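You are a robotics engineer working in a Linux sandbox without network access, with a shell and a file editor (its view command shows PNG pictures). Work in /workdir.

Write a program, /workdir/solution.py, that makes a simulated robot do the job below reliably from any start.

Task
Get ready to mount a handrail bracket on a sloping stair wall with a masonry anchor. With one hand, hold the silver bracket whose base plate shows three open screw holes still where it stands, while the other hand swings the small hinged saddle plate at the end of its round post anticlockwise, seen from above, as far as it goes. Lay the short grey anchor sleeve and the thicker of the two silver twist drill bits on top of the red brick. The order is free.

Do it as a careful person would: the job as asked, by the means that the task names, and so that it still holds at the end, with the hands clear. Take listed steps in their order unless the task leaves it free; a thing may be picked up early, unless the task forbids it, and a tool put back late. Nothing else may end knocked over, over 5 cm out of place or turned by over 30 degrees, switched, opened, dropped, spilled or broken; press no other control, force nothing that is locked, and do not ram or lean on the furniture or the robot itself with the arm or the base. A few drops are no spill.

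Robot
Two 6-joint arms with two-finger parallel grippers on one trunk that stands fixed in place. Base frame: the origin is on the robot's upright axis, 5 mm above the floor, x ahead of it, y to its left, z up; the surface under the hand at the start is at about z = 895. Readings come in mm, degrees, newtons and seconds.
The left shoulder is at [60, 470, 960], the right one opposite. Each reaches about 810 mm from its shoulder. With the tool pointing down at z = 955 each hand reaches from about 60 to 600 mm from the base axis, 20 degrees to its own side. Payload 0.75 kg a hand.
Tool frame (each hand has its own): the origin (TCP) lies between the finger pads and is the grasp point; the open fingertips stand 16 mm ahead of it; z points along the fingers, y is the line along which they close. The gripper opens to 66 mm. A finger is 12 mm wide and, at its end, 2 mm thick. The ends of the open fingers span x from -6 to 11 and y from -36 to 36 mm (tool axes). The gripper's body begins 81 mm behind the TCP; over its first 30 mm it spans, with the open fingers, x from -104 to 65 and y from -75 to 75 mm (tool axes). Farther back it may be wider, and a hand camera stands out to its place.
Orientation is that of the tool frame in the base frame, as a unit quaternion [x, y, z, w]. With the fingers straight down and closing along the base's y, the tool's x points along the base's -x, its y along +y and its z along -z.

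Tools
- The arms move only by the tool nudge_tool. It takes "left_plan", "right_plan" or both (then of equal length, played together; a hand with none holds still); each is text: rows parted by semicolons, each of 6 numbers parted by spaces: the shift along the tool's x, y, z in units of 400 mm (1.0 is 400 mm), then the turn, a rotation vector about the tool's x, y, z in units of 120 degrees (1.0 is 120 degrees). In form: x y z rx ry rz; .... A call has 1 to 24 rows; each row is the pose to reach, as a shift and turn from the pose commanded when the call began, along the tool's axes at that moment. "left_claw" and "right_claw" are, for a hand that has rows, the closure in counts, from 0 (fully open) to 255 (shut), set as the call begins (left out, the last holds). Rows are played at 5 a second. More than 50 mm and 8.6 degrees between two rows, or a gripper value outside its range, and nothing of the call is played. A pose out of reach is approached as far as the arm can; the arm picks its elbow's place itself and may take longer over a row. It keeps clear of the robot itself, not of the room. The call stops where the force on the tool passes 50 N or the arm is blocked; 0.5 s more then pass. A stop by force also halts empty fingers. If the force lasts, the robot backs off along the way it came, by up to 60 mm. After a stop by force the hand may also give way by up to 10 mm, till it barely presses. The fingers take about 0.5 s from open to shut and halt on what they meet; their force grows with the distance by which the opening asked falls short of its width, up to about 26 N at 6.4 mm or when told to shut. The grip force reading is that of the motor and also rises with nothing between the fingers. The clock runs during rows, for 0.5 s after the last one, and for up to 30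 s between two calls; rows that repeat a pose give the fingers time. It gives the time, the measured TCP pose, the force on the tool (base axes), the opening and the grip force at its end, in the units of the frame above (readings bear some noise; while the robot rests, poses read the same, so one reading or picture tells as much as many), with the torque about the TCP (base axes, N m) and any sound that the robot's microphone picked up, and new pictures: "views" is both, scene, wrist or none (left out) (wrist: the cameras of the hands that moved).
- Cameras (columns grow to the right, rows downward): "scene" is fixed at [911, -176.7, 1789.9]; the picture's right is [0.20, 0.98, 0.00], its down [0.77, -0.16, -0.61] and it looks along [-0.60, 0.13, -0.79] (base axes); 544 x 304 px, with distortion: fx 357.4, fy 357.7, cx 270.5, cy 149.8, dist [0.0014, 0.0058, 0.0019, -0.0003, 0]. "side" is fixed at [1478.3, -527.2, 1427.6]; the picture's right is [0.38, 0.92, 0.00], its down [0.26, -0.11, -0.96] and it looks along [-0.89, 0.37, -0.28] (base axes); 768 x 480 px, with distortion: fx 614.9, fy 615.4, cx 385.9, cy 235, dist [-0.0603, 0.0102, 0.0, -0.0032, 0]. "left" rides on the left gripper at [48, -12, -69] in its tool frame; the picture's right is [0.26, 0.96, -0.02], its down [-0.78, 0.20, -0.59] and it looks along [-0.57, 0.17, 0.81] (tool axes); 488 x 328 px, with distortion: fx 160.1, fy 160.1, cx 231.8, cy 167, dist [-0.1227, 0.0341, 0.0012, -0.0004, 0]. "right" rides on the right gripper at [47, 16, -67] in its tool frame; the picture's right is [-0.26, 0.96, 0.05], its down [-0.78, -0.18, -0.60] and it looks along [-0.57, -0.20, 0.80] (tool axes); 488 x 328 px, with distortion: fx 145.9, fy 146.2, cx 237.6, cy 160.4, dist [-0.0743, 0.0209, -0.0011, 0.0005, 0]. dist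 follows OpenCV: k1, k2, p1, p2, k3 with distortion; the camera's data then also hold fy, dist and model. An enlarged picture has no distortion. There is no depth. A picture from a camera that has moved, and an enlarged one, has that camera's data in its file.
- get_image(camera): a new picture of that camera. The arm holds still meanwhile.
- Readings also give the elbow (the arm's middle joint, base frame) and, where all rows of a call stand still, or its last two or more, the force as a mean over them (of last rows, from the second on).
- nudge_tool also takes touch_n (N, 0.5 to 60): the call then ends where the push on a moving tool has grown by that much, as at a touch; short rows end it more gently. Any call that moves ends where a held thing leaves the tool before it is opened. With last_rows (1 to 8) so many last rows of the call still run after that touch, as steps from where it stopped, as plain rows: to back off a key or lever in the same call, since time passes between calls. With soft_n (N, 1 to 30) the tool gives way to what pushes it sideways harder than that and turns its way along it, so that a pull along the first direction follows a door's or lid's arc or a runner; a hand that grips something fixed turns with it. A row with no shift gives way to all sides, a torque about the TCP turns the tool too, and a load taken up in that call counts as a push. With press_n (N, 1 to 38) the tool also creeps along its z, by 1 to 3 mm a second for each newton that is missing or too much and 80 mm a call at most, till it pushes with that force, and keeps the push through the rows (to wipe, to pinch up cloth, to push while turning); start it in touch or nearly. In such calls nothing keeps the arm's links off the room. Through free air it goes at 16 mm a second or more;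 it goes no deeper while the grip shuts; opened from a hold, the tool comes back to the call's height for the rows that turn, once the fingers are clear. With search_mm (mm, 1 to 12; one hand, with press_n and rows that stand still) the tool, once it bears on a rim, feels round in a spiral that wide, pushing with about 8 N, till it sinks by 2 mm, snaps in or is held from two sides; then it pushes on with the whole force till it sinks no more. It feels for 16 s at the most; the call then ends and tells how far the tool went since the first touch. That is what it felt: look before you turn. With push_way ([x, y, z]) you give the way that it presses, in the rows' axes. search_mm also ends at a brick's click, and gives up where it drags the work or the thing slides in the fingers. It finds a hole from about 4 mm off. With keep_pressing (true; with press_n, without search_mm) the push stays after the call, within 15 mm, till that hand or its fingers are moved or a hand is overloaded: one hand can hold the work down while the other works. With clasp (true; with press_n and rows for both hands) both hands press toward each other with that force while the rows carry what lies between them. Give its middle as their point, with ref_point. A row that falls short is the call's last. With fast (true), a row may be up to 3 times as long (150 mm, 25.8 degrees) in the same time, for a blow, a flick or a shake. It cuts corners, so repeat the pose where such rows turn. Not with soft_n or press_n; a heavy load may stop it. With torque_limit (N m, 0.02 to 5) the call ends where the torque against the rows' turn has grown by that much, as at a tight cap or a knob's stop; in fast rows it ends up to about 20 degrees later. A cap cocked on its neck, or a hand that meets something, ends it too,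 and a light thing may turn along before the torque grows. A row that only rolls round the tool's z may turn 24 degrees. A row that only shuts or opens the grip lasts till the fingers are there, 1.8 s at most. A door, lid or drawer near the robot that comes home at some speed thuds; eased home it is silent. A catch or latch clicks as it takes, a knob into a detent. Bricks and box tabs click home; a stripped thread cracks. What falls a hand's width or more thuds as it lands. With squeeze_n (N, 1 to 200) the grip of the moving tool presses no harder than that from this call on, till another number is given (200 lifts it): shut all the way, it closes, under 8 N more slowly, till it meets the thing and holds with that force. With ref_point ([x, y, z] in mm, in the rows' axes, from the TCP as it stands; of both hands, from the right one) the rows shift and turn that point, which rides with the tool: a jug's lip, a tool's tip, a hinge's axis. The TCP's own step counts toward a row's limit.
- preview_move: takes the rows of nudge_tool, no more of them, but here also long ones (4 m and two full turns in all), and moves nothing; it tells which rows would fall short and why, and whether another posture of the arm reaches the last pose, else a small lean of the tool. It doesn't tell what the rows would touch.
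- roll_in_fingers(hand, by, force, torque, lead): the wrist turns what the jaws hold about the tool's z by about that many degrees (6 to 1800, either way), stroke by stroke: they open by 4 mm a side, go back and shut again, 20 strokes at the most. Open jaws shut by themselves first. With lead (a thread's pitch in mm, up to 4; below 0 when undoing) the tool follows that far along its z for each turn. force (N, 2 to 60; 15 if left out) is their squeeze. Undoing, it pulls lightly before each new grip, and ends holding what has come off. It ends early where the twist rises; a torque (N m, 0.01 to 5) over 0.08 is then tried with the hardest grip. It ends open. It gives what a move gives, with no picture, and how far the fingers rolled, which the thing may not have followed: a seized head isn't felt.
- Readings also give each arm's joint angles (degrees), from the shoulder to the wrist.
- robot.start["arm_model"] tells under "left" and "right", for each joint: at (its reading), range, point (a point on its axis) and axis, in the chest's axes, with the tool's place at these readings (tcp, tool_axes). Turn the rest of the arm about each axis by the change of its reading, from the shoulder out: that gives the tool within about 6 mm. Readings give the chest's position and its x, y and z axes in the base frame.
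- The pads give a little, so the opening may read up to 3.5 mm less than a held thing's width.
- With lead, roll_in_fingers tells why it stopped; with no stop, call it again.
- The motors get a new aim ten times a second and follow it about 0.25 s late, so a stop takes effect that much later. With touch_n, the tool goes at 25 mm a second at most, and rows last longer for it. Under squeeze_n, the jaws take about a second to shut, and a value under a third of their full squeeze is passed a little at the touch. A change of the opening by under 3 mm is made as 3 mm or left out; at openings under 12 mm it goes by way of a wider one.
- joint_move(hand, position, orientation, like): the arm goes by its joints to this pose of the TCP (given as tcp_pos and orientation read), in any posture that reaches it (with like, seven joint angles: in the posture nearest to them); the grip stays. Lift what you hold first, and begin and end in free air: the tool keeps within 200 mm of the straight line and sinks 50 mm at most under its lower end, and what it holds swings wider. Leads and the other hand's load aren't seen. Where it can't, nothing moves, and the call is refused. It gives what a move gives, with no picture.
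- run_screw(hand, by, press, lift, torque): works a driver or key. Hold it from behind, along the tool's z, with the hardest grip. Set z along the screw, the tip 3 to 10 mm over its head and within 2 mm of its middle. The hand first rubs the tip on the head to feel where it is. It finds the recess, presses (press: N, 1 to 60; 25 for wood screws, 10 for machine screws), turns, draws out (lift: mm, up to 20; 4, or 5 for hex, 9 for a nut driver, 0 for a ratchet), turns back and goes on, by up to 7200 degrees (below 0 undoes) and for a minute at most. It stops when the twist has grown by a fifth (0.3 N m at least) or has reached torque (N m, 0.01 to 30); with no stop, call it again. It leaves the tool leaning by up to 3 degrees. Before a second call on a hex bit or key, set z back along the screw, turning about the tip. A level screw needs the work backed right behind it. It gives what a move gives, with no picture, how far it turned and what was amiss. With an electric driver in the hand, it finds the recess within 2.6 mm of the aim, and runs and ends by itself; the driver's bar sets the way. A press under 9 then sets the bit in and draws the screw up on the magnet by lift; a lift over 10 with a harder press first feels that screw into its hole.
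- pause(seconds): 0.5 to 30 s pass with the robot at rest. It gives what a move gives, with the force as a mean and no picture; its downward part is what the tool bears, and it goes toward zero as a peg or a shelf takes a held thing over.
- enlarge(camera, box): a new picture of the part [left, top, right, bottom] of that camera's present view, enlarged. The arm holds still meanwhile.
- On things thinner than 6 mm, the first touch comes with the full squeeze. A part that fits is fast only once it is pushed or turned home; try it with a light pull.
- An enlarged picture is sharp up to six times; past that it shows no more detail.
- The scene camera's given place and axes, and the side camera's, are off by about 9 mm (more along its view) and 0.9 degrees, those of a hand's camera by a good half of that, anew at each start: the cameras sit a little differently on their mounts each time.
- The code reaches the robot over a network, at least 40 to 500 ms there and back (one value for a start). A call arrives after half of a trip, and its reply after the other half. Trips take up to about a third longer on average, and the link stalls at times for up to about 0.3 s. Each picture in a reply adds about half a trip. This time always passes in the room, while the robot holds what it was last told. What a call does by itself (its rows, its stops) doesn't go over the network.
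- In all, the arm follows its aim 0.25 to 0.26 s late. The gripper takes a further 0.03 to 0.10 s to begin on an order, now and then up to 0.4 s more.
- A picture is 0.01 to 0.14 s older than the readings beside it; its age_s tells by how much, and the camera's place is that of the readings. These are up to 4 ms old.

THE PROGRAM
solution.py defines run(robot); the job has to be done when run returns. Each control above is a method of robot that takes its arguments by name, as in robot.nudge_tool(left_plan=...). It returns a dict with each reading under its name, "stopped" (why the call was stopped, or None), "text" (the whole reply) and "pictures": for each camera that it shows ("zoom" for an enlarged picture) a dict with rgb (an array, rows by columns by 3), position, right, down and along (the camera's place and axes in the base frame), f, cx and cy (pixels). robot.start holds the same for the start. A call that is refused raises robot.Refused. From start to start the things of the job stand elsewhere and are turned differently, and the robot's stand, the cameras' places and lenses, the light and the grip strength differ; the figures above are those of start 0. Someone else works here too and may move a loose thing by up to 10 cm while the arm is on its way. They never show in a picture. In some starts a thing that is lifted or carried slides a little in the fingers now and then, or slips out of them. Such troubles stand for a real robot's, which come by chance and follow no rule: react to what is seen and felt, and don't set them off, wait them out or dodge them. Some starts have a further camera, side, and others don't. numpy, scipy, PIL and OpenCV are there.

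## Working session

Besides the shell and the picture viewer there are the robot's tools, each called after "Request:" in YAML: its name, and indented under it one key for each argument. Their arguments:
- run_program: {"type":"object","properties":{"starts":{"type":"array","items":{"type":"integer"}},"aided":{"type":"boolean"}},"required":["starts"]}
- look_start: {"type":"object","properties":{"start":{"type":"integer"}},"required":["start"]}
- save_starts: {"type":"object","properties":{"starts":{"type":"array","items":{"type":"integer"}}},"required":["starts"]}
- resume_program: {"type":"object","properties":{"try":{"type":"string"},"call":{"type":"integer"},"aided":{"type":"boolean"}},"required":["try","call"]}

Start 0 reads:
clock: 0.0
left_tcp_pos: [312.3, 279.6, 1120.2]
left_orientation: [0.0, 1.0, 0.003, -0.004]
left_wrist_force: [-0.7, 0.2, -1.1]
left_wrist_torque: [-0.08, -0.03, 0.03]
left_gripper_width: 66.0
left_grip_force: 0.0
left_joint angles: [37.1, -6.8, 0.0, 86.2, 0.0, 101.2, 37.1]
left_elbow: [79.0, 455.9, 1265.1]
right_tcp_pos: [299.8, -470.0, 1157.3]
right_orientation: [0.002, 1.0, 0.001, -0.004]
right_wrist_force: [0.1, 0.2, 0.3]
right_wrist_torque: [-0.04, -0.07, 0.02]
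right_gripper_width: 66.0
right_grip_force: 0.1
right_joint angles: [-0.1, -19.3, 0.0, 91.0, 0.1, 108.9, 0.1]
right_elbow: [17.0, -470.0, 1263.1]
chest position: [-0.0, -0.0, 960.0]
chest axes: [[1.0, 0.0, 0.0], [0.0, 1.0, 0.0], [0.0, 0.0, 1.0]]
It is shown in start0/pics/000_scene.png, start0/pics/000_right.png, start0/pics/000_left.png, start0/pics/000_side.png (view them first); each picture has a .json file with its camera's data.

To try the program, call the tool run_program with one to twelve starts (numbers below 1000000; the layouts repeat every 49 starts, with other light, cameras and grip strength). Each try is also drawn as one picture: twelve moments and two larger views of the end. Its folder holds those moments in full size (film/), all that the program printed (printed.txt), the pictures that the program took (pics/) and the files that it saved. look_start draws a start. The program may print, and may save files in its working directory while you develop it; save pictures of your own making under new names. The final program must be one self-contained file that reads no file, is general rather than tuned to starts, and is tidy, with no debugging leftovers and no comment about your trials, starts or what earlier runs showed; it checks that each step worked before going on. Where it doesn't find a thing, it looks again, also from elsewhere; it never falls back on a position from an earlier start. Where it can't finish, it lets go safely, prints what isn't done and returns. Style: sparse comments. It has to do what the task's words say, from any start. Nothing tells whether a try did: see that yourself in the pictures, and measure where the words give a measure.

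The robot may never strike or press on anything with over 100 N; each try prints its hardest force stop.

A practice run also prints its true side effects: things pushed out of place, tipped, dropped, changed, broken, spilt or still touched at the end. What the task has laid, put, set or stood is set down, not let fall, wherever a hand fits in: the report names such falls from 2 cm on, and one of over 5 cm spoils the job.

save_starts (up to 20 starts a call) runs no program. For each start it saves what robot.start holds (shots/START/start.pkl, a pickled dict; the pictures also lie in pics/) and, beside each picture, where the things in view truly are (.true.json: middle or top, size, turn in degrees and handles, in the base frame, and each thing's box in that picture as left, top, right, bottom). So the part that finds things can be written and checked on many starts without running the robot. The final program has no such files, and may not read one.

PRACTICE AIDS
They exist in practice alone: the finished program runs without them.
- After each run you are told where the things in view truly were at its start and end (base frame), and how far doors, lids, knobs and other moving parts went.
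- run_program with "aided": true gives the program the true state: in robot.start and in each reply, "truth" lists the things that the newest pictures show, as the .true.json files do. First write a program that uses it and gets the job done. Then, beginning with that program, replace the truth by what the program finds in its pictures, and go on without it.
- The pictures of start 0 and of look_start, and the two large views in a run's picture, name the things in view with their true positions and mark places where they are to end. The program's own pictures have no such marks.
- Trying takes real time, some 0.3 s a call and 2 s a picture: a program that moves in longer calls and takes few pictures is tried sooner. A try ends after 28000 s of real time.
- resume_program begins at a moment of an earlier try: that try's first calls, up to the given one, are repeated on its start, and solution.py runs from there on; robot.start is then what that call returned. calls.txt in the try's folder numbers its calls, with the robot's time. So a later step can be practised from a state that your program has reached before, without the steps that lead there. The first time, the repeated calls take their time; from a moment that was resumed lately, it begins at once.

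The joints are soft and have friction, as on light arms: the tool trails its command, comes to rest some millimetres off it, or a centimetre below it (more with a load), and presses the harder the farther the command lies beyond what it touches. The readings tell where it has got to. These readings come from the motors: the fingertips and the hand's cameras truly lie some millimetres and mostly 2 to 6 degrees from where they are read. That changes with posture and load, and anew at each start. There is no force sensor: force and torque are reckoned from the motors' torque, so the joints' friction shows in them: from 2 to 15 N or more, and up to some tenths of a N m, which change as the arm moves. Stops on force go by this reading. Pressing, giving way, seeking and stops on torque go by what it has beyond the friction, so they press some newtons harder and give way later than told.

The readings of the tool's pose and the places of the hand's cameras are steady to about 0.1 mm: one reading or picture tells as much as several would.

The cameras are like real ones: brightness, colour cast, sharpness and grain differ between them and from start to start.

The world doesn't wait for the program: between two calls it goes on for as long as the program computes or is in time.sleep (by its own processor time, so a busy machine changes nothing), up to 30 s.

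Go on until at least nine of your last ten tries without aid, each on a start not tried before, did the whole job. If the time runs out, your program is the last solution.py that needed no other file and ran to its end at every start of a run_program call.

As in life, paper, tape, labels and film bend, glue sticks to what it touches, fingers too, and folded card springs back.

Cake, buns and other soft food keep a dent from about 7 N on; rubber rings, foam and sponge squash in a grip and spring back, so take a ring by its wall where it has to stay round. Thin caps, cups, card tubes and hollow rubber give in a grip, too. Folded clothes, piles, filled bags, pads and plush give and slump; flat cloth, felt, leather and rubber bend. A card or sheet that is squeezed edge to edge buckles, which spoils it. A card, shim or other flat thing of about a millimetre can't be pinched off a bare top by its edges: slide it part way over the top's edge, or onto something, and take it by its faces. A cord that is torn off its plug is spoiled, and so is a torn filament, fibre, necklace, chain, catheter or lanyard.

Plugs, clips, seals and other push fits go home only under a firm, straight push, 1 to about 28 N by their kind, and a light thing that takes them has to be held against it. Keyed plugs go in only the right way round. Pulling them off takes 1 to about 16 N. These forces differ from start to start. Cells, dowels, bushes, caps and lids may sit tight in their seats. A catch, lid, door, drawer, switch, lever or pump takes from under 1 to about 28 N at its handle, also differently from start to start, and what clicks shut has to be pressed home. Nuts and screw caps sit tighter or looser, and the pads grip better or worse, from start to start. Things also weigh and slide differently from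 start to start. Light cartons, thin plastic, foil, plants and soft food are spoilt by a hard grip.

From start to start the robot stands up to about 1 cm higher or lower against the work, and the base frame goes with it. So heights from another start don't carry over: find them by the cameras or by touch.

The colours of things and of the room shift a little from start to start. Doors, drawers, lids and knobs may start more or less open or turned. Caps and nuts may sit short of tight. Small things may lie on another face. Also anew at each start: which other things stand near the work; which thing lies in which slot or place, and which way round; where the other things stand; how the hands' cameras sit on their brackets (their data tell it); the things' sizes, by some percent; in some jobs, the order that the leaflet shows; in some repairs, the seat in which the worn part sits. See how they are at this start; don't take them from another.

```bash
cd /workdir; ls -laR . | head -50; cat start0/pics/*.json; nproc; python3 -c "import cv2, scipy, numpy; print(cv2.__version__, scipy.__version__, numpy.__version__)"; pip list 2>/dev/null
```

```text
.:
total 16
drwxr-xr-x  4 agent agent 4096 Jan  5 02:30 .
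drwxr-xr-x 22 root  root  4096 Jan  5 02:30 ..
drwxr-xr-x  2 agent agent 4096 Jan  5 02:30 pics
drwxr-xr-x  3 agent agent 4096 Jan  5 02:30 start0

./pics:
total 8
drwxr-xr-x 2 agent agent 4096 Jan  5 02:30 .
drwxr-xr-x 4 agent agent 4096 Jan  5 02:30 ..

./start0:
total 12
drwxr-xr-x 3 agent agent 4096 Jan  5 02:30 .
drwxr-xr-x 4 agent agent 4096 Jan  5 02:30 ..
drwxr-xr-x 2 agent agent 4096 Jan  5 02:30 pics

./start0/pics:
total 1168
drwxr-xr-x 2 agent agent   4096 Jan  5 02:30 .
drwxr-xr-x 3 agent agent   4096 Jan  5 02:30 ..
-rw-r--r-- 1 agent agent    275 Jan  1  1970 000_left.json
-rw-r--r-- 1 agent agent 253164 Jan  1  1970 000_left.png
-rw-r--r-- 1 agent agent    278 Jan  1  1970 000_right.json
-rw-r--r-- 1 agent agent 253877 Jan  1  1970 000_right.png
-rw-r--r-- 1 agent agent    274 Jan  1  1970 000_scene.json
-rw-r--r-- 1 agent agent 228368 Jan  1  1970 000_scene.png
-rw-r--r-- 1 agent agent    272 Jan  1  1970 000_side.json
-rw-r--r-- 1 agent agent 431100 Jan  1  1970 000_side.png
{"position": [264.5, 267.7, 1189.2], "right": [-0.2625, 0.9645, 0.0311], "down": [0.7872, 0.1954, 0.5849], "along": [0.5581, 0.1779, -0.8105], "f": 160.1, "cx": 231.8, "cy": 167.0, "fy": 160.1, "dist": [-0.1227, 0.0341, 0.0012, -0.0004, 0], "model": "radial", "age_s": 0.035}{"position": [254.3, -453.6, 1223.6], "right": [0.2674, 0.9623, -0.0491], "down": [0.7816, -0.1868, 0.5952], "along": [0.5636, -0.1976, -0.8021], "f": 145.9, "cx": 237.6, "cy": 160.4, "fy": 146.2, "dist": [-0.0743, 0.0209, -0.0011, 0.0005, 0], "model": "radial", "age_s": 0.035}{"position": [911.0, -176.7, 1789.9], "right": [0.2046, 0.9788, 0.0], "down": [0.7741, -0.1618, -0.6121], "along": [-0.5991, 0.1252, -0.7908], "f": 357.4, "cx": 270.5, "cy": 149.8, "fy": 357.7, "dist": [0.0014, 0.0058, 0.0019, -0.0003, 0],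 "model": "radial", "age_s": 0.068}{"position": [1478.3, -527.2, 1427.6], "right": [0.3824, 0.924, 0.0], "down": [0.2572, -0.1065, -0.9605], "along": [-0.8875, 0.3673, -0.2784], "f": 614.9, "cx": 385.9, "cy": 235.0, "fy": 615.4, "dist": [-0.0603, 0.0102, 0.0, -0.0032, 0], "model": "radial", "age_s": 0.078}2
4.12.0 1.16.1 2.3.5
```

View /workdir/start0/pics/000_scene.png

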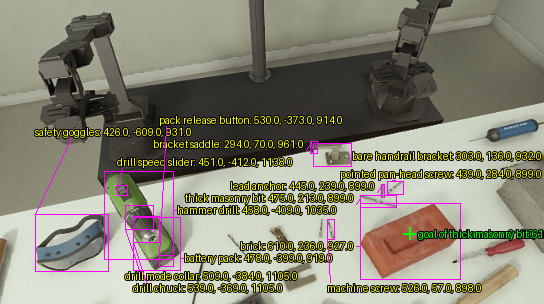

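View /workdir/start0/pics/000_right.png

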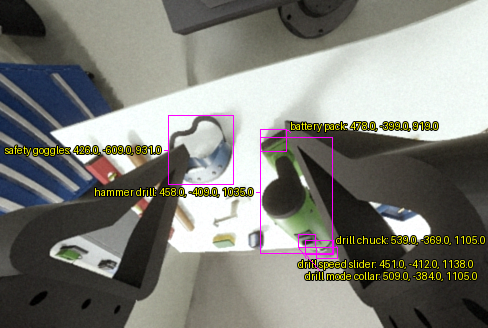

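View /workdir/start0/pics/000_left.png

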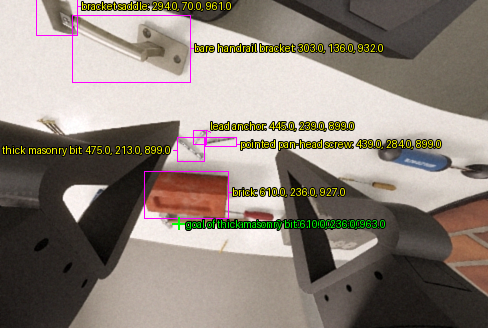

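View /workdir/start0/pics/000_side.png

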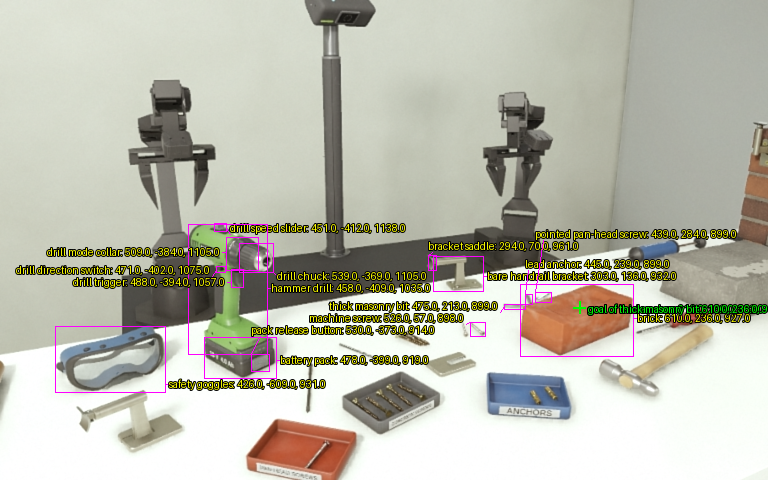

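Request:
save_starts:
  starts: [0,1,2,3,4,5,6,7,8,9,10,11,12,13,14,15,16,17,18,19]

```text
shots/0: start.pkl, pics/000_scene.true.json, pics/000_right.true.json, pics/000_left.true.json, pics/000_side.true.json
shots/1: start.pkl, pics/000_scene.true.json, pics/000_right.true.json, pics/000_left.true.json, pics/000_side.true.json
shots/2: start.pkl, pics/000_scene.true.json, pics/000_right.true.json, pics/000_left.true.json, pics/000_side.true.json
shots/3: start.pkl, pics/000_scene.true.json, pics/000_right.true.json, pics/000_left.true.json, pics/000_side.true.json
shots/4: start.pkl, pics/000_scene.true.json, pics/000_right.true.json, pics/000_left.true.json, pics/000_side.true.json
shots/5: start.pkl, pics/000_scene.true.json, pics/000_right.true.json, pics/000_left.true.json, pics/000_side.true.json
shots/6: start.pkl, pics/000_scene.true.json, pics/000_right.true.json, pics/000_left.true.json, pics/000_side.true.json
shots/7: start.pkl, pics/000_scene.true.json, pics/000_right.true.json, pics/000_left.true.json, pics/000_side.true.json
shots/8: start.pkl, pics/000_scene.true.json, pics/000_right.true.json, pics/000_left.true.json, pics/000_side.true.json
shots/9: start.pkl, pics/000_scene.true.json, pics/000_right.true.json, pics/000_left.true.json, pics/000_side.true.json
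shots/10: start.pkl, pics/000_scene.true.json, pics/000_right.true.json, pics/000_left.true.json, pics/000_side.true.json
shots/11: start.pkl, pics/000_scene.true.json, pics/000_right.true.json, pics/000_left.true.json, pics/000_side.true.json
shots/12: start.pkl, pics/000_scene.true.json, pics/000_right.true.json, pics/000_left.true.json, pics/000_side.true.json
shots/13: start.pkl, pics/000_scene.true.json, pics/000_right.true.json, pics/000_left.true.json, pics/000_side.true.json
shots/14: start.pkl, pics/000_scene.true.json, pics/000_right.true.json, pics/000_left.true.json, pics/000_side.true.json
shots/15: start.pkl, pics/000_scene.true.json, pics/000_right.true.json, pics/000_left.true.json, pics/000_side.true.json
shots/16: start.pkl, pics/000_scene.true.json, pics/000_right.true.json, pics/000_left.true.json, pics/000_side.true.json
shots/17: start.pkl, pics/000_scene.true.json, pics/000_right.true.json, pics/000_left.true.json, pics/000_side.true.json
shots/18: start.pkl, pics/000_scene.true.json, pics/000_right.true.json, pics/000_left.true.json, pics/000_side.true.json
shots/19: start.pkl, pics/000_scene.true.json, pics/000_right.true.json, pics/000_left.true.json, pics/000_side.true.json
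```

```bash
cd /workdir; ls -R shots/0 pics | head -40; cat shots/0/*/*scene*.true.json shots/0/*scene*.true.json; free -g
```

```text
pics:

shots/0:
pics
start.pkl

shots/0/pics:
000_left.json
000_left.png
000_left.true.json
000_right.json
000_right.png
000_right.true.json
000_scene.json
000_scene.png
000_scene.true.json
000_side.json
000_side.png
000_side.true.json
{"time_s": 0.0, "things": [{"name": "bare handrail bracket", "centre": [303.0, 136.0, 932.0], "size": [48.0, 110.0, 74.0], "yaw": 172.0, "tilt": 0, "foot_top_z": [895.0, 969.0], "box": [313, 143, 351, 166]}, {"name": "bracket saddle", "centre": [294.0, 70.0, 961.0], "handles": [[294.0, 69.0, 961.0]], "moves": "turns", "axis": [0.0, 0.0, 1.0], "pivot": [295.0, 75.0, 961.0], "now": -0.0, "shut_open": [-40.0, 40.0], "box": [310, 141, 317, 153]}, {"name": "lead anchor", "centre": [445.0, 239.0, 899.0], "size": [10.0, 10.0, 38.0], "yaw": -114.0, "tilt": 89, "foot_top_z": [894.0, 905.0], "box": [381, 184, 384, 197]}, {"name": "brick", "centre": [610.0, 236.0, 927.0], "size": [215.0, 102.0, 65.0], "yaw": 102.0, "tilt": 0, "foot_top_z": [895.0, 960.0], "box": [360, 203, 460, 279]}, {"name": "thick masonry bit", "centre": [475.0, 213.0, 899.0], "size": [8.0, 8.0, 102.0], "yaw": -30.0, "tilt": 90, "foot_top_z": [895.0, 902.0], "box": [360, 195, 396, 207]}, {"name": "drill speed slider", "centre": [451.0, -412.0, 1138.0], "handles": [[451.0, -412.0, 1141.0]], "moves": "slides", "axis": [0.9, 0.44, 0.0], "now": 0.0, "shut_open": [0.0, 12.0], "box": [117, 185, 127, 195]}, {"name": "hammer drill", "centre": [458.0, -409.0, 1035.0], "size": [66.0, 198.0, 145.0], "yaw": 116.0, "tilt": 90, "foot_top_z": [936.0, 1134.0], "handles": [[456.0, -410.0, 1020.0]], "box": [104, 171, 173, 259]}, {"name": "drill direction switch",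 "centre": [471.0, -402.0, 1075.0], "handles": [[461.0, -380.0, 1075.0]], "moves": "slides", "axis": [-0.44, 0.9, 0.0], "now": -0.0, "shut_open": [-5.0, 5.0]}, {"name": "drill trigger", "centre": [488.0, -394.0, 1057.0], "handles": [[495.0, -391.0, 1056.0]], "moves": "slides", "axis": [-0.9, -0.44, 0.0], "now": -0.0, "shut_open": [0.0, 8.0]}, {"name": "drill mode collar", "centre": [509.0, -384.0, 1105.0], "handles": [[509.0, -383.0, 1105.0]], "moves": "turns", "axis": [0.9, 0.44, 0.0], "pivot": [509.0, -383.0, 1105.0], "now": 45.0, "shut_open": [0.0, 90.0], "box": [125, 205, 153, 229]}, {"name": "pointed pan-head screw", "centre": [439.0, 284.0, 899.0], "size": [11.0, 11.0, 67.0], "yaw": 27.0, "tilt": 87, "foot_top_z": [892.0, 906.0], "box": [387, 181, 403, 194]}, {"name": "drill chuck", "centre": [539.0, -369.0, 1105.0], "handles": [[537.0, -370.0, 1105.0]], "moves": "turns", "axis": [-0.9, -0.44, 0.0], "pivot": [539.0, -369.0, 1105.0], "now": 0.0, "shut_open": [0.0, 150.0], "box": [133, 216, 159, 242]}, {"name": "safety goggles", "centre": [426.0, -609.0, 931.0], "size": [170.0, 139.0, 74.0], "yaw": 107.0, "tilt": 2, "foot_top_z": [892.0, 970.0], "box": [35, 214, 108, 271]}, {"name": "battery pack", "centre": [478.0, -399.0, 919.0], "size": [74.0, 50.0, 114.0], "yaw": 116.0, "tilt": 90, "foot_top_z": [895.0, 944.0], "box": [133, 217, 180, 270]}, {"name": "pack release button", "centre": [530.0, -373.0, 914.0], "handles": [[534.0, -372.0, 919.0]], "moves": "turns", "axis": [0.44, -0.9, 0.0], "pivot": [529.0, -374.0, 905.0], "now": -0.0, "shut_open": [0.0, 12.0], "box": [159, 255, 173, 266]}, {"name": "machine screw", "centre": [526.0, 57.0, 898.0], "size": [10.0, 10.0, 58.0], "yaw": 85.0, "tilt": 87, "foot_top_z": [892.0, 905.0], "box": [327, 219, 334, 239]}]}               total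        used        free      shared  buff/cache   available
Mem:               3           0           3           0           0           3
Swap:              0           0           0cat: 'shots/0/*scene*.true.json': No such file or directory
```

```bash
cd /workdir; cat > tl.py <<'E'
import json,glob,pickle,numpy as np
def truth(s):
    d={}
    for f in glob.glob(f'/workdir/shots/{s}/pics/*.true.json'):
        for t in json.load(open(f))['things']: d[t['name']]=t
    return d
def start(s): return pickle.load(open(f'/workdir/shots/{s}/start.pkl','rb'))
E
python3 -c "
from tl import *
s=start(0)
for k,v in s.items():
    if k!='pictures': print(k,':',v)
for k,v in s['pictures'].items(): print(k,{a:(b if a!='rgb' else b.shape) for a,b in v.items()})
for i in range(20):
    t=truth(i); s=start(i); print(i,list(s['pictures']),s['pictures']['scene']['position'],s['pictures']['scene']['along'],s['left_tcp_pos'],s['right_tcp_pos'])
    for n in ['bare handrail bracket','bracket saddle','lead anchor','thick masonry bit','brick','hammer drill']:
        if n in t: print('   ',n,{k:v for k,v in t[n].items() if k not in('name','box','moves','axis')})
        else: print('   MISSING',n)
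print(set(n for i in range(20) for n in truth(i)))
"
```

```text
stopped : None
text : clock: 0.0
left_tcp_pos: [312.3, 279.6, 1120.2]
left_orientation: [0.0, 1.0, 0.003, -0.004]
left_wrist_force: [-0.7, 0.2, -1.1]
left_wrist_torque: [-0.08, -0.03, 0.03]
left_gripper_width: 66.0
left_grip_force: 0.0
left_joint angles: [37.1, -6.8, 0.0, 86.2, 0.0, 101.2, 37.1]
left_elbow: [79.0, 455.9, 1265.1]
right_tcp_pos: [299.8, -470.0, 1157.3]
right_orientation: [0.002, 1.0, 0.001, -0.004]
right_wrist_force: [0.1, 0.2, 0.3]
right_wrist_torque: [-0.04, -0.07, 0.02]
right_gripper_width: 66.0
right_grip_force: 0.1
right_joint angles: [-0.1, -19.3, 0.0, 91.0, 0.1, 108.9, 0.1]
right_elbow: [17.0, -470.0, 1263.1]
chest position: [-0.0, -0.0, 960.0]
chest axes: [[1.0, 0.0, 0.0], [0.0, 1.0, 0.0], [0.0, 0.0, 1.0]]
clock : 0.0
left_tcp_pos : [312.3, 279.6, 1120.2]
left_orientation : [0.0, 1.0, 0.003, -0.004]
left_wrist_force : [-0.7, 0.2, -1.1]
left_wrist_torque : [-0.08, -0.03, 0.03]
left_gripper_width : 66.0
left_grip_force : 0.0
left_joint angles : [37.1, -6.8, 0.0, 86.2, 0.0, 101.2, 37.1]
left_elbow : [79.0, 455.9, 1265.1]
right_tcp_pos : [299.8, -470.0, 1157.3]
right_orientation : [0.002, 1.0, 0.001, -0.004]
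right_wrist_force : [0.1, 0.2, 0.3]
right_wrist_torque : [-0.04, -0.07, 0.02]
right_gripper_width : 66.0
right_grip_force : 0.1
right_joint angles : [-0.1, -19.3, 0.0, 91.0, 0.1, 108.9, 0.1]
right_elbow : [17.0, -470.0, 1263.1]
chest position : [-0.0, -0.0, 960.0]
chest axes : [[1.0, 0.0, 0.0], [0.0, 1.0, 0.0], [0.0, 0.0, 1.0]]
arm_model : {'left': {'at': [37.09, -6.82, 0.0, 86.25, -0.03, 101.25, 37.07], 'range': [[-175.0, 175.0], [-104.0, 70.0], [0.0, 0.0], [2.0, 178.0], [-175.0, 175.0], [-105.0, 126.0], [-175.0, 175.0]], 'point': [[60.0, 470.0, -48.1], [60.0, 470.0, 0.0], [60.0, 470.0, 0.0], [78.7, 455.8, 305.0], [235.6, 337.3, 341.7], [314.0, 278.0, 360.0], [313.0, 278.8, 255.3]], 'axis': [[0.0, 0.0, -1.0], [0.603, 0.7977, 0.0], [0.0, 0.0, 0.0], [0.603, 0.7977, 0.0], [-0.7842, 0.5928, -0.1835], [0.603, 0.7978, 0.0006], [0.009, -0.0075, 0.9999]], 'slides': [False, False, False, False, False, False, False], 'tcp': [312.2, 279.5, 160.3], 'tool_axes': [[-1.0, -0.0006, 0.0082], [-0.0005, 1.0, 0.0075], [-0.0082, 0.0075, -0.9999]]}, 'right': {'at': [-0.05, -19.32, 0.0, 91.02, 0.08, 108.89, 0.13], 'range': [[-175.0, 175.0], [-104.0, 70.0], [0.0, 0.0], [2.0, 178.0], [-175.0, 175.0], [-105.0, 126.0], [-175.0, 175.0]], 'point': [[60.0, -470.0, -48.1], [60.0, -470.0, 0.0], [60.0, -470.0, 0.0], [17.0, -470.0, 302.8], [206.8, -470.1, 365.6], [301.8, -470.2, 397.0], [300.7, -470.1, 292.3]], 'axis': [[0.0, 0.0, 1.0], [0.0009, 1.0, 0.0], [0.0, 0.0, 0.0], [0.0009, 1.0, 0.0], [0.9494, -0.0008, 0.314], [0.0005, 1.0, 0.0013], [-0.0103, 0.0013, -0.9999]], 'slides': [False, False, False, False, False, False, False], 'tcp': [299.8, -470.0, 197.3], 'tool_axes': [[-0.9999, 0.0035, 0.0096], [0.0035, 1.0, 0.0013], [-0.0096, 0.0013, -1.0]]}}
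scene {'position': array([ 911. , -176.7, 1789.9]), 'right': array([0.2046, 0.9788, 0.    ]), 'down': array([ 0.7741, -0.1618, -0.6121]), 'along': array([-0.5991,  0.1252, -0.7908]), 'f': 357.4, 'cx': 270.5, 'cy': 149.8, 'fy': 357.7, 'dist': array([ 0.0014,  0.0058,  0.0019, -0.0003,  0.    ]), 'model': 'radial', 'age_s': 0.068, 'rgb': (304, 544, 3)}
right {'position': array([ 254.3, -453.6, 1223.6]), 'right': array([ 0.2674,  0.9623, -0.0491]), 'down': array([ 0.7816, -0.1868,  0.5952]), 'along': array([ 0.5636, -0.1976, -0.8021]), 'f': 145.9, 'cx': 237.6, 'cy': 160.4, 'fy': 146.2, 'dist': array([-0.0743,  0.0209, -0.0011,  0.0005,  0.    ]), 'model': 'radial', 'age_s': 0.035, 'rgb': (328, 488, 3)}
left {'position': array([ 264.5,  267.7, 1189.2]), 'right': array([-0.2625,  0.9645,  0.0311]), 'down': array([0.7872, 0.1954, 0.5849]), 'along': array([ 0.5581,  0.1779, -0.8105]), 'f': 160.1, 'cx': 231.8, 'cy': 167.0, 'fy': 160.1, 'dist': array([-0.1227,  0.0341,  0.0012, -0.0004,  0.    ]), 'model': 'radial', 'age_s': 0.035, 'rgb': (328, 488, 3)}
side {'position': array([1478.3, -527.2, 1427.6]), 'right': array([0.3824, 0.924 , 0.    ]), 'down': array([ 0.2572, -0.1065, -0.9605]), 'along': array([-0.8875,  0.3673, -0.2784]), 'f': 614.9, 'cx': 385.9, 'cy': 235.0, 'fy': 615.4, 'dist': array([-0.0603,  0.0102,  0.    , -0.0032,  0.    ]), 'model': 'radial', 'age_s': 0.078, 'rgb': (480, 768, 3)}
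0 ['scene', 'right', 'left', 'side'] [ 911.  -176.7 1789.9] [-0.5991  0.1252 -0.7908] [312.3, 279.6, 1120.2] [299.8, -470.0, 1157.3]
    bare handrail bracket {'centre': [303.0, 136.0, 932.0], 'size': [48.0, 110.0, 74.0], 'yaw': 172.0, 'tilt': 0, 'foot_top_z': [895.0, 969.0]}
    bracket saddle {'centre': [294.0, 70.0, 961.0], 'handles': [[294.0, 69.0, 961.0]], 'pivot': [295.0, 75.0, 961.0], 'now': -0.0, 'shut_open': [-40.0, 40.0]}
    lead anchor {'centre': [445.0, 239.0, 899.0], 'size': [10.0, 10.0, 38.0], 'yaw': -114.0, 'tilt': 89, 'foot_top_z': [894.0, 905.0]}
    thick masonry bit {'centre': [475.0, 213.0, 899.0], 'size': [8.0, 8.0, 102.0], 'yaw': -30.0, 'tilt': 90, 'foot_top_z': [895.0, 902.0]}
    brick {'centre': [610.0, 236.0, 927.0], 'size': [215.0, 102.0, 65.0], 'yaw': 102.0, 'tilt': 0, 'foot_top_z': [895.0, 960.0]}
    hammer drill {'centre': [458.0, -409.0, 1035.0], 'size': [66.0, 198.0, 145.0], 'yaw': 116.0, 'tilt': 90, 'foot_top_z': [936.0, 1134.0], 'handles': [[456.0, -410.0, 1020.0]]}
1 ['scene', 'right', 'left', 'side'] [1043.1  152.  1454.3] [-0.8298 -0.079  -0.5524] [313.2, 167.0, 1116.4] [283.6, -61.0, 1115.2]
    bare handrail bracket {'centre': [362.0, 46.0, 929.0], 'size': [48.0, 110.0, 74.0], 'yaw': -144.0, 'tilt': 0, 'foot_top_z': [892.0, 966.0]}
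    bracket saddle {'centre': [401.0, -8.0, 958.0], 'handles': [[402.0, -9.0, 958.0]], 'pivot': [398.0, -4.0, 958.0], 'now': -0.0, 'shut_open': [-40.0, 40.0]}
    lead anchor {'centre': [461.0, 152.0, 896.0], 'size': [10.0, 10.0, 38.0], 'yaw': -115.0, 'tilt': 89, 'foot_top_z': [891.0, 902.0]}
    thick masonry bit {'centre': [490.0, 127.0, 896.0], 'size': [8.0, 8.0, 102.0], 'yaw': -31.0, 'tilt': 90, 'foot_top_z': [892.0, 899.0]}
    brick {'centre': [612.0, 119.0, 924.0], 'size': [215.0, 102.0, 65.0], 'yaw': 87.0, 'tilt': 0, 'foot_top_z': [892.0, 957.0]}
   MISSING hammer drill
2 ['scene', 'right', 'left', 'side'] [ 879.3  517.3 1546.5] [-0.5816 -0.5177 -0.6275] [297.6, 294.9, 1149.4] [300.2, -469.9, 1157.2]
    bare handrail bracket {'centre': [299.0, 107.0, 939.0], 'size': [48.0, 110.0, 74.0], 'yaw': 160.0, 'tilt': 0, 'foot_top_z': [902.0, 976.0]}
    bracket saddle {'centre': [277.0, 45.0, 968.0], 'handles': [[277.0, 43.0, 968.0]], 'pivot': [279.0, 50.0, 968.0], 'now': -0.0, 'shut_open': [-40.0, 40.0]}
    lead anchor {'centre': [467.0, 244.0, 907.0], 'size': [10.0, 10.0, 38.0], 'yaw': -118.0, 'tilt': 89, 'foot_top_z': [902.0, 912.0]}
    thick masonry bit {'centre': [495.0, 217.0, 906.0], 'size': [8.0, 8.0, 102.0], 'yaw': -34.0, 'tilt': 90, 'foot_top_z': [902.0, 910.0]}
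    brick {'centre': [615.0, 229.0, 935.0], 'size': [215.0, 102.0, 65.0], 'yaw': 91.0, 'tilt': 0, 'foot_top_z': [902.0, 967.0]}
    hammer drill {'centre': [454.0, -400.0, 1043.0], 'size': [66.0, 198.0, 145.0], 'yaw': 146.0, 'tilt': 90, 'foot_top_z': [944.0, 1142.0], 'handles': [[453.0, -401.0, 1027.0]]}
3 ['scene', 'right', 'left', 'side'] [ 872.2 -600.1 1605.6] [-0.5823  0.5817 -0.5679] [307.2, 177.9, 1161.4] [299.8, -470.4, 1157.7]
    bare handrail bracket {'centre': [413.0, 80.0, 943.0], 'size': [48.0, 110.0, 74.0], 'yaw': -149.0, 'tilt': 0, 'foot_top_z': [906.0, 980.0]}
    bracket saddle {'centre': [448.0, 23.0, 972.0], 'handles': [[448.0, 21.0, 972.0]], 'pivot': [445.0, 27.0, 972.0], 'now': -0.0, 'shut_open': [-40.0, 40.0]}
    lead anchor {'centre': [498.0, 195.0, 911.0], 'size': [10.0, 10.0, 38.0], 'yaw': -118.0, 'tilt': 89, 'foot_top_z': [906.0, 916.0]}
    thick masonry bit {'centre': [526.0, 168.0, 910.0], 'size': [8.0, 8.0, 102.0], 'yaw': -34.0, 'tilt': 90, 'foot_top_z': [906.0, 914.0]}
    brick {'centre': [631.0, 176.0, 939.0], 'size': [215.0, 102.0, 65.0], 'yaw': 102.0, 'tilt': 0, 'foot_top_z': [906.0, 971.0]}
    hammer drill {'centre': [478.0, -434.0, 1047.0], 'size': [66.0, 198.0, 145.0], 'yaw': 151.0, 'tilt': 90, 'foot_top_z': [948.0, 1146.0], 'handles': [[477.0, -436.0, 1031.0]]}
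4 ['scene', 'right', 'left', 'side'] [ 919.1  328.5 1646.9] [-0.5802 -0.3877 -0.7162] [294.7, 196.9, 1134.4] [300.1, -470.1, 1157.1]
    bare handrail bracket {'centre': [341.0, 94.0, 946.0], 'size': [48.0, 110.0, 74.0], 'yaw': -165.0, 'tilt': 0, 'foot_top_z': [909.0, 983.0]}
    bracket saddle {'centre': [358.0, 30.0, 975.0], 'handles': [[358.0, 28.0, 975.0]], 'pivot': [357.0, 35.0, 975.0], 'now': -0.0, 'shut_open': [-40.0, 40.0]}
    lead anchor {'centre': [481.0, 186.0, 913.0], 'size': [10.0, 10.0, 38.0], 'yaw': -111.0, 'tilt': 89, 'foot_top_z': [908.0, 919.0]}
    thick masonry bit {'centre': [512.0, 162.0, 913.0], 'size': [8.0, 8.0, 102.0], 'yaw': -27.0, 'tilt': 90, 'foot_top_z': [909.0, 916.0]}
    brick {'centre': [622.0, 185.0, 941.0], 'size': [215.0, 102.0, 65.0], 'yaw': 114.0, 'tilt': 0, 'foot_top_z': [909.0, 974.0]}
    hammer drill {'centre': [519.0, -454.0, 1049.0], 'size': [66.0, 198.0, 145.0], 'yaw': 97.0, 'tilt': 90, 'foot_top_z': [951.0, 1148.0], 'handles': [[517.0, -455.0, 1034.0]]}
5 ['scene', 'right', 'left', 'side'] [ 976.2  337.9 1518.8] [-0.7533 -0.2951 -0.5878] [304.6, 181.7, 1128.0] [276.7, -88.2, 1127.1]
    bare handrail bracket {'centre': [336.0, 14.0, 939.0], 'size': [48.0, 110.0, 74.0], 'yaw': 141.0, 'tilt': 0, 'foot_top_z': [902.0, 976.0]}
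    bracket saddle {'centre': [294.0, -37.0, 968.0], 'handles': [[293.0, -38.0, 968.0]], 'pivot': [297.0, -33.0, 968.0], 'now': -0.0, 'shut_open': [-40.0, 40.0]}
    lead anchor {'centre': [438.0, 175.0, 907.0], 'size': [10.0, 10.0, 38.0], 'yaw': -111.0, 'tilt': 89, 'foot_top_z': [902.0, 913.0]}
    thick masonry bit {'centre': [468.0, 152.0, 906.0], 'size': [8.0, 8.0, 102.0], 'yaw': -27.0, 'tilt': 90, 'foot_top_z': [902.0, 910.0]}
    brick {'centre': [583.0, 189.0, 935.0], 'size': [215.0, 102.0, 65.0], 'yaw': -76.0, 'tilt': 0, 'foot_top_z': [902.0, 967.0]}
   MISSING hammer drill
6 ['scene', 'right', 'left', 'side'] [ 663.1  759.3 1493.2] [-0.2751 -0.8209 -0.5005] [396.1, 469.7, 1116.5] [383.9, -348.2, 1119.2]
    bare handrail bracket {'centre': [354.0, -124.0, 931.0], 'size': [48.0, 110.0, 74.0], 'yaw': 170.0, 'tilt': 0, 'foot_top_z': [894.0, 968.0]}
    bracket saddle {'centre': [343.0, -190.0, 960.0], 'handles': [[342.0, -191.0, 960.0]], 'pivot': [344.0, -184.0, 960.0], 'now': -0.0, 'shut_open': [-40.0, 40.0]}
    lead anchor {'centre': [487.0, -32.0, 898.0], 'size': [10.0, 10.0, 38.0], 'yaw': -121.0, 'tilt': 89, 'foot_top_z': [893.0, 904.0]}
    thick masonry bit {'centre': [514.0, -60.0, 898.0], 'size': [8.0, 8.0, 102.0], 'yaw': -36.0, 'tilt': 90, 'foot_top_z': [894.0, 901.0]}
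    brick {'centre': [628.0, -57.0, 926.0], 'size': [215.0, 102.0, 65.0], 'yaw': 100.0, 'tilt': 0, 'foot_top_z': [894.0, 959.0]}
    hammer drill {'centre': [432.0, -676.0, 1034.0], 'size': [66.0, 198.0, 145.0], 'yaw': 82.0, 'tilt': 90, 'foot_top_z': [935.0, 1133.0], 'handles': [[431.0, -675.0, 1019.0]]}
7 ['scene', 'right', 'left', 'side'] [ 954.   466.5 2080.2] [-0.4315 -0.3547 -0.8295] [320.1, 270.0, 1134.3] [300.5, -469.9, 1157.4]
    bare handrail bracket {'centre': [368.0, 96.0, 945.0], 'size': [48.0, 110.0, 74.0], 'yaw': 148.0, 'tilt': 0, 'foot_top_z': [908.0, 982.0]}
    bracket saddle {'centre': [333.0, 40.0, 974.0], 'handles': [[332.0, 38.0, 974.0]], 'pivot': [336.0, 44.0, 974.0], 'now': -0.0, 'shut_open': [-40.0, 40.0]}
    lead anchor {'centre': [517.0, 235.0, 913.0], 'size': [10.0, 10.0, 38.0], 'yaw': -113.0, 'tilt': 89, 'foot_top_z': [907.0, 918.0]}
    thick masonry bit {'centre': [547.0, 210.0, 912.0], 'size': [8.0, 8.0, 102.0], 'yaw': -29.0, 'tilt': 90, 'foot_top_z': [908.0, 916.0]}
    brick {'centre': [669.0, 219.0, 941.0], 'size': [215.0, 102.0, 65.0], 'yaw': 94.0, 'tilt': 0, 'foot_top_z': [908.0, 973.0]}
    hammer drill {'centre': [543.0, -398.0, 1049.0], 'size': [66.0, 198.0, 145.0], 'yaw': 121.0, 'tilt': 90, 'foot_top_z': [950.0, 1148.0], 'handles': [[542.0, -399.0, 1033.0]]}
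8 ['scene', 'right', 'left', 'side'] [ 627.4 -520.1 1483. ] [-0.3804  0.7659 -0.5183] [293.1, 200.3, 1122.5] [286.2, -47.3, 1121.8]
    bare handrail bracket {'centre': [317.0, 37.0, 934.0], 'size': [48.0, 110.0, 74.0], 'yaw': -177.0, 'tilt': 0, 'foot_top_z': [897.0, 971.0]}
    bracket saddle {'centre': [321.0, -30.0, 963.0], 'handles': [[321.0, -31.0, 963.0]], 'pivot': [320.0, -24.0, 963.0], 'now': -0.0, 'shut_open': [-40.0, 40.0]}
    lead anchor {'centre': [446.0, 202.0, 902.0], 'size': [10.0, 10.0, 38.0], 'yaw': -111.0, 'tilt': 89, 'foot_top_z': [897.0, 908.0]}
    thick masonry bit {'centre': [477.0, 179.0, 901.0], 'size': [8.0, 8.0, 102.0], 'yaw': -27.0, 'tilt': 90, 'foot_top_z': [897.0, 905.0]}
    brick {'centre': [595.0, 211.0, 930.0], 'size': [215.0, 102.0, 65.0], 'yaw': 101.0, 'tilt': 0, 'foot_top_z': [897.0, 962.0]}
   MISSING hammer drill
9 ['scene', 'right', 'left', 'side'] [ 794.3  411.  1722.6] [-0.4269 -0.4254 -0.798 ] [284.9, 211.1, 1129.6] [300.0, -470.2, 1157.3]
    bare handrail bracket {'centre': [458.0, 111.0, 941.0], 'size': [48.0, 110.0, 74.0], 'yaw': 120.0, 'tilt': 0, 'foot_top_z': [904.0, 978.0]}
    bracket saddle {'centre': [401.0, 77.0, 970.0], 'handles': [[399.0, 76.0, 970.0]], 'pivot': [406.0, 80.0, 970.0], 'now': -0.0, 'shut_open': [-40.0, 40.0]}
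    lead anchor {'centre': [570.0, 209.0, 909.0], 'size': [10.0, 10.0, 38.0], 'yaw': -122.0, 'tilt': 89, 'foot_top_z': [903.0, 914.0]}
    thick masonry bit {'centre': [596.0, 180.0, 908.0], 'size': [8.0, 8.0, 102.0], 'yaw': -38.0, 'tilt': 90, 'foot_top_z': [904.0, 912.0]}
    brick {'centre': [703.0, 161.0, 937.0], 'size': [215.0, 102.0, 65.0], 'yaw': -94.0, 'tilt': 0, 'foot_top_z': [904.0, 969.0]}
    hammer drill {'centre': [489.0, -432.0, 1045.0], 'size': [66.0, 198.0, 145.0], 'yaw': 106.0, 'tilt': 90, 'foot_top_z': [946.0, 1144.0], 'handles': [[488.0, -433.0, 1029.0]]}
10 ['scene', 'right', 'left', 'side'] [1003.    98.5 1512. ] [-0.784  -0.0371 -0.6197] [262.0, 124.0, 1118.3] [273.6, -97.6, 1117.9]
    bare handrail bracket {'centre': [373.0, 11.0, 930.0], 'size': [48.0, 110.0, 74.0], 'yaw': -176.0, 'tilt': 0, 'foot_top_z': [893.0, 967.0]}
    bracket saddle {'centre': [377.0, -55.0, 959.0], 'handles': [[377.0, -57.0, 959.0]], 'pivot': [377.0, -50.0, 959.0], 'now': -0.0, 'shut_open': [-40.0, 40.0]}
    lead anchor {'centre': [447.0, 118.0, 898.0], 'size': [10.0, 10.0, 38.0], 'yaw': -118.0, 'tilt': 89, 'foot_top_z': [892.0, 903.0]}
    thick masonry bit {'centre': [475.0, 91.0, 897.0], 'size': [8.0, 8.0, 102.0], 'yaw': -34.0, 'tilt': 90, 'foot_top_z': [893.0, 901.0]}
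    brick {'centre': [595.0, 106.0, 926.0], 'size': [215.0, 102.0, 65.0], 'yaw': 99.0, 'tilt': 0, 'foot_top_z': [893.0, 958.0]}
    hammer drill {'centre': [425.0, -511.0, 1034.0], 'size': [66.0, 198.0, 145.0], 'yaw': 52.0, 'tilt': 90, 'foot_top_z': [935.0, 1133.0], 'handles': [[424.0, -510.0, 1018.0]]}
11 ['scene', 'right', 'left', 'side'] [1020.8  858.9 1765.6] [-0.4984 -0.6228 -0.6031] [341.1, 354.3, 1126.2] [300.0, -470.8, 1157.8]
    bare handrail bracket {'centre': [379.0, 182.0, 937.0], 'size': [48.0, 110.0, 74.0], 'yaw': -117.0, 'tilt': 0, 'foot_top_z': [900.0, 974.0]}
    bracket saddle {'centre': [438.0, 152.0, 966.0], 'handles': [[439.0, 151.0, 966.0]], 'pivot': [433.0, 154.0, 966.0], 'now': 0.0, 'shut_open': [-40.0, 40.0]}
    lead anchor {'centre': [527.0, 300.0, 905.0], 'size': [10.0, 10.0, 38.0], 'yaw': -115.0, 'tilt': 89, 'foot_top_z': [900.0, 910.0]}
    thick masonry bit {'centre': [556.0, 274.0, 904.0], 'size': [8.0, 8.0, 102.0], 'yaw': -31.0, 'tilt': 90, 'foot_top_z': [900.0, 908.0]}
    brick {'centre': [674.0, 281.0, 933.0], 'size': [215.0, 102.0, 65.0], 'yaw': 102.0, 'tilt': 0, 'foot_top_z': [900.0, 965.0]}
    hammer drill {'centre': [526.0, -358.0, 1041.0], 'size': [66.0, 198.0, 145.0], 'yaw': 140.0, 'tilt': 90, 'foot_top_z': [942.0, 1140.0], 'handles': [[525.0, -359.0, 1025.0]]}
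12 ['scene', 'right', 'left', 'side'] [ 663.4 -452.5 1509.3] [-0.3643  0.7193 -0.5916] [281.1, 216.3, 1121.1] [286.4, -47.6, 1120.1]
    bare handrail bracket {'centre': [411.0, 85.0, 933.0], 'size': [48.0, 110.0, 74.0], 'yaw': 177.0, 'tilt': 0, 'foot_top_z': [896.0, 969.0]}
    bracket saddle {'centre': [408.0, 19.0, 962.0], 'handles': [[408.0, 17.0, 962.0]], 'pivot': [408.0, 24.0, 962.0], 'now': 0.0, 'shut_open': [-40.0, 40.0]}
    lead anchor {'centre': [469.0, 219.0, 900.0], 'size': [10.0, 10.0, 38.0], 'yaw': -114.0, 'tilt': 89, 'foot_top_z': [895.0, 906.0]}
    thick masonry bit {'centre': [499.0, 194.0, 899.0], 'size': [8.0, 8.0, 102.0], 'yaw': -30.0, 'tilt': 90, 'foot_top_z': [896.0, 903.0]}
    brick {'centre': [613.0, 186.0, 928.0], 'size': [215.0, 102.0, 65.0], 'yaw': 79.0, 'tilt': 0, 'foot_top_z': [896.0, 961.0]}
    hammer drill {'centre': [487.0, -404.0, 1036.0], 'size': [66.0, 198.0, 145.0], 'yaw': 48.0, 'tilt': 90, 'foot_top_z': [937.0, 1135.0], 'handles': [[485.0, -403.0, 1021.0]]}
13 ['scene', 'right', 'left', 'side'] [ 896.5 -343.7 1449.9] [-0.5996  0.5935 -0.5368] [287.3, 208.3, 1125.0] [284.1, -61.3, 1123.0]
    bare handrail bracket {'centre': [450.0, 65.0, 936.0], 'size': [48.0, 110.0, 74.0], 'yaw': 175.0, 'tilt': 0, 'foot_top_z': [899.0, 973.0]}
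    bracket saddle {'centre': [445.0, -1.0, 965.0], 'handles': [[444.0, -3.0, 965.0]], 'pivot': [445.0, 4.0, 965.0], 'now': -0.0, 'shut_open': [-40.0, 40.0]}
    lead anchor {'centre': [493.0, 184.0, 904.0], 'size': [10.0, 10.0, 38.0], 'yaw': -110.0, 'tilt': 89, 'foot_top_z': [899.0, 909.0]}
    thick masonry bit {'centre': [524.0, 161.0, 903.0], 'size': [8.0, 8.0, 102.0], 'yaw': -26.0, 'tilt': 90, 'foot_top_z': [899.0, 907.0]}
    brick {'centre': [640.0, 179.0, 932.0], 'size': [215.0, 102.0, 65.0], 'yaw': 96.0, 'tilt': 0, 'foot_top_z': [899.0, 964.0]}
   MISSING hammer drill
14 ['scene', 'right', 'left', 'side'] [1035.2   28.7 1763.9] [-0.6489 -0.0561 -0.7588] [284.2, 212.3, 1132.6] [300.6, -469.7, 1157.6]
    bare handrail bracket {'centre': [366.0, 113.0, 945.0], 'size': [48.0, 110.0, 74.0], 'yaw': -174.0, 'tilt': 0, 'foot_top_z': [908.0, 982.0]}
    bracket saddle {'centre': [372.0, 47.0, 974.0], 'handles': [[373.0, 45.0, 974.0]], 'pivot': [372.0, 52.0, 974.0], 'now': -0.0, 'shut_open': [-40.0, 40.0]}
    lead anchor {'centre': [485.0, 216.0, 912.0], 'size': [10.0, 10.0, 38.0], 'yaw': -115.0, 'tilt': 89, 'foot_top_z': [907.0, 918.0]}
    thick masonry bit {'centre': [514.0, 190.0, 912.0], 'size': [8.0, 8.0, 102.0], 'yaw': -31.0, 'tilt': 90, 'foot_top_z': [908.0, 915.0]}
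    brick {'centre': [645.0, 276.0, 940.0], 'size': [215.0, 102.0, 65.0], 'yaw': 93.0, 'tilt': 0, 'foot_top_z': [908.0, 973.0]}
    hammer drill {'centre': [475.0, -424.0, 1048.0], 'size': [66.0, 198.0, 145.0], 'yaw': 93.0, 'tilt': 90, 'foot_top_z': [949.0, 1147.0], 'handles': [[474.0, -424.0, 1033.0]]}
15 ['scene', 'right', 'left', 'side'] [ 729.8  597.5 1520.7] [-0.3898 -0.6855 -0.615 ] [283.9, 212.2, 1126.3] [300.3, -469.8, 1157.2]
    bare handrail bracket {'centre': [350.0, 58.0, 938.0], 'size': [48.0, 110.0, 74.0], 'yaw': -169.0, 'tilt': 0, 'foot_top_z': [901.0, 975.0]}
    bracket saddle {'centre': [362.0, -7.0, 967.0], 'handles': [[362.0, -8.0, 967.0]], 'pivot': [361.0, -2.0, 967.0], 'now': -0.0, 'shut_open': [-40.0, 40.0]}
    lead anchor {'centre': [458.0, 209.0, 906.0], 'size': [10.0, 10.0, 38.0], 'yaw': -117.0, 'tilt': 89, 'foot_top_z': [901.0, 911.0]}
    thick masonry bit {'centre': [487.0, 183.0, 905.0], 'size': [8.0, 8.0, 102.0], 'yaw': -33.0, 'tilt': 90, 'foot_top_z': [901.0, 909.0]}
    brick {'centre': [619.0, 190.0, 934.0], 'size': [215.0, 102.0, 65.0], 'yaw': 95.0, 'tilt': 0, 'foot_top_z': [901.0, 966.0]}
    hammer drill {'centre': [453.0, -427.0, 1042.0], 'size': [66.0, 198.0, 145.0], 'yaw': 127.0, 'tilt': 90, 'foot_top_z': [943.0, 1141.0], 'handles': [[452.0, -428.0, 1026.0]]}
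16 ['scene', 'right', 'left', 'side'] [ 814.9 -314.  1656.1] [-0.48    0.3829 -0.7893] [280.2, 77.8, 1120.2] [272.7, -99.0, 1120.3]
    bare handrail bracket {'centre': [402.0, -89.0, 933.0], 'size': [48.0, 110.0, 74.0], 'yaw': 116.0, 'tilt': 0, 'foot_top_z': [896.0, 970.0]}
    bracket saddle {'centre': [342.0, -118.0, 962.0], 'handles': [[341.0, -119.0, 962.0]], 'pivot': [347.0, -116.0, 962.0], 'now': -0.0, 'shut_open': [-40.0, 40.0]}
    lead anchor {'centre': [485.0, 55.0, 901.0], 'size': [10.0, 10.0, 38.0], 'yaw': -113.0, 'tilt': 89, 'foot_top_z': [896.0, 906.0]}
    thick masonry bit {'centre': [515.0, 30.0, 900.0], 'size': [8.0, 8.0, 102.0], 'yaw': -29.0, 'tilt': 90, 'foot_top_z': [896.0, 904.0]}
    brick {'centre': [630.0, 114.0, 929.0], 'size': [215.0, 102.0, 65.0], 'yaw': 112.0, 'tilt': 0, 'foot_top_z': [896.0, 961.0]}
   MISSING hammer drill
17 ['scene', 'right', 'left', 'side'] [ 712.3  734.9 1480.6] [-0.3044 -0.7838 -0.5413] [286.6, 208.2, 1132.1] [279.2, -78.3, 1131.1]
    bare handrail bracket {'centre': [446.0, 49.0, 944.0], 'size': [48.0, 110.0, 74.0], 'yaw': -175.0, 'tilt': 0, 'foot_top_z': [907.0, 981.0]}
    bracket saddle {'centre': [452.0, -17.0, 973.0], 'handles': [[452.0, -19.0, 973.0]], 'pivot': [451.0, -12.0, 973.0], 'now': -0.0, 'shut_open': [-40.0, 40.0]}
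    lead anchor {'centre': [503.0, 207.0, 911.0], 'size': [10.0, 10.0, 38.0], 'yaw': -120.0, 'tilt': 89, 'foot_top_z': [906.0, 917.0]}
    thick masonry bit {'centre': [530.0, 179.0, 911.0], 'size': [8.0, 8.0, 102.0], 'yaw': -36.0, 'tilt': 90, 'foot_top_z': [907.0, 914.0]}
    brick {'centre': [635.0, 213.0, 939.0], 'size': [215.0, 102.0, 65.0], 'yaw': -106.0, 'tilt': 0, 'foot_top_z': [907.0, 972.0]}
    hammer drill {'centre': [449.0, -438.0, 1047.0], 'size': [66.0, 198.0, 145.0], 'yaw': 77.0, 'tilt': 90, 'foot_top_z': [948.0, 1146.0], 'handles': [[447.0, -438.0, 1032.0]]}
18 ['scene', 'right', 'left', 'side'] [ 923.6   43.9 1646.8] [-0.6394 -0.0213 -0.7686] [267.7, 112.4, 1115.0] [266.5, -114.3, 1115.2]
    bare handrail bracket {'centre': [375.0, -18.0, 927.0], 'size': [48.0, 110.0, 74.0], 'yaw': 137.0, 'tilt': 0, 'foot_top_z': [890.0, 964.0]}
    bracket saddle {'centre': [330.0, -67.0, 956.0], 'handles': [[329.0, -68.0, 956.0]], 'pivot': [334.0, -63.0, 956.0], 'now': 0.0, 'shut_open': [-40.0, 40.0]}
    lead anchor {'centre': [479.0, 61.0, 895.0], 'size': [10.0, 10.0, 38.0], 'yaw': -113.0, 'tilt': 89, 'foot_top_z': [890.0, 900.0]}
    thick masonry bit {'centre': [509.0, 36.0, 894.0], 'size': [8.0, 8.0, 102.0], 'yaw': -29.0, 'tilt': 90, 'foot_top_z': [890.0, 898.0]}
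    brick {'centre': [636.0, 46.0, 923.0], 'size': [215.0, 102.0, 65.0], 'yaw': 97.0, 'tilt': 0, 'foot_top_z': [890.0, 955.0]}
   MISSING hammer drill
19 ['scene', 'right', 'left', 'side'] [ 641.8  708.6 1492.7] [-0.2822 -0.7834 -0.5538] [277.8, 220.8, 1163.4] [285.7, -53.8, 1127.3]
    bare handrail bracket {'centre': [374.0, 88.0, 941.0], 'size': [48.0, 110.0, 74.0], 'yaw': 119.0, 'tilt': 0, 'foot_top_z': [904.0, 978.0]}
    bracket saddle {'centre': [316.0, 56.0, 970.0], 'handles': [[315.0, 55.0, 970.0]], 'pivot': [321.0, 59.0, 970.0], 'now': -0.0, 'shut_open': [-40.0, 40.0]}
    lead anchor {'centre': [465.0, 171.0, 908.0], 'size': [10.0, 10.0, 38.0], 'yaw': -119.0, 'tilt': 89, 'foot_top_z': [903.0, 914.0]}
    thick masonry bit {'centre': [493.0, 144.0, 908.0], 'size': [8.0, 8.0, 102.0], 'yaw': -35.0, 'tilt': 90, 'foot_top_z': [904.0, 911.0]}
    brick {'centre': [620.0, 142.0, 936.0], 'size': [215.0, 102.0, 65.0], 'yaw': 81.0, 'tilt': 0, 'foot_top_z': [904.0, 969.0]}
   MISSING hammer drill
{'drill trigger', 'drill chuck', 'hole brush', 'hammer drill', 'lead anchor', 'thin masonry bit', 'brick', 'battery pack', 'bracket cover plate', 'bracket saddle', 'pack release button', 'drill direction switch', 'thick masonry bit', 'covered handrail bracket', 'drill speed slider', 'safety goggles', 'machine screw', 'blow-out pump', 'bare handrail bracket', 'concrete screw', 'drill mode collar', 'pointed pan-head screw', 'pump plunger'}
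```

```bash
cd /workdir; mkdir -p v; python3 -c "
import cv2,numpy as np
for g in range(2):
    ims=[cv2.resize(cv2.imread(f'shots/{i}/pics/000_scene.png'),None,fx=1.7,fy=1.7,interpolation=cv2.INTER_CUBIC) for i in range(g*6,g*6+6)]
    cv2.imwrite(f'v/sc{g}.png',np.vstack([np.hstack(ims[i:i+2]) for i in (0,2,4)]))
"
```

```text
(no output)
```

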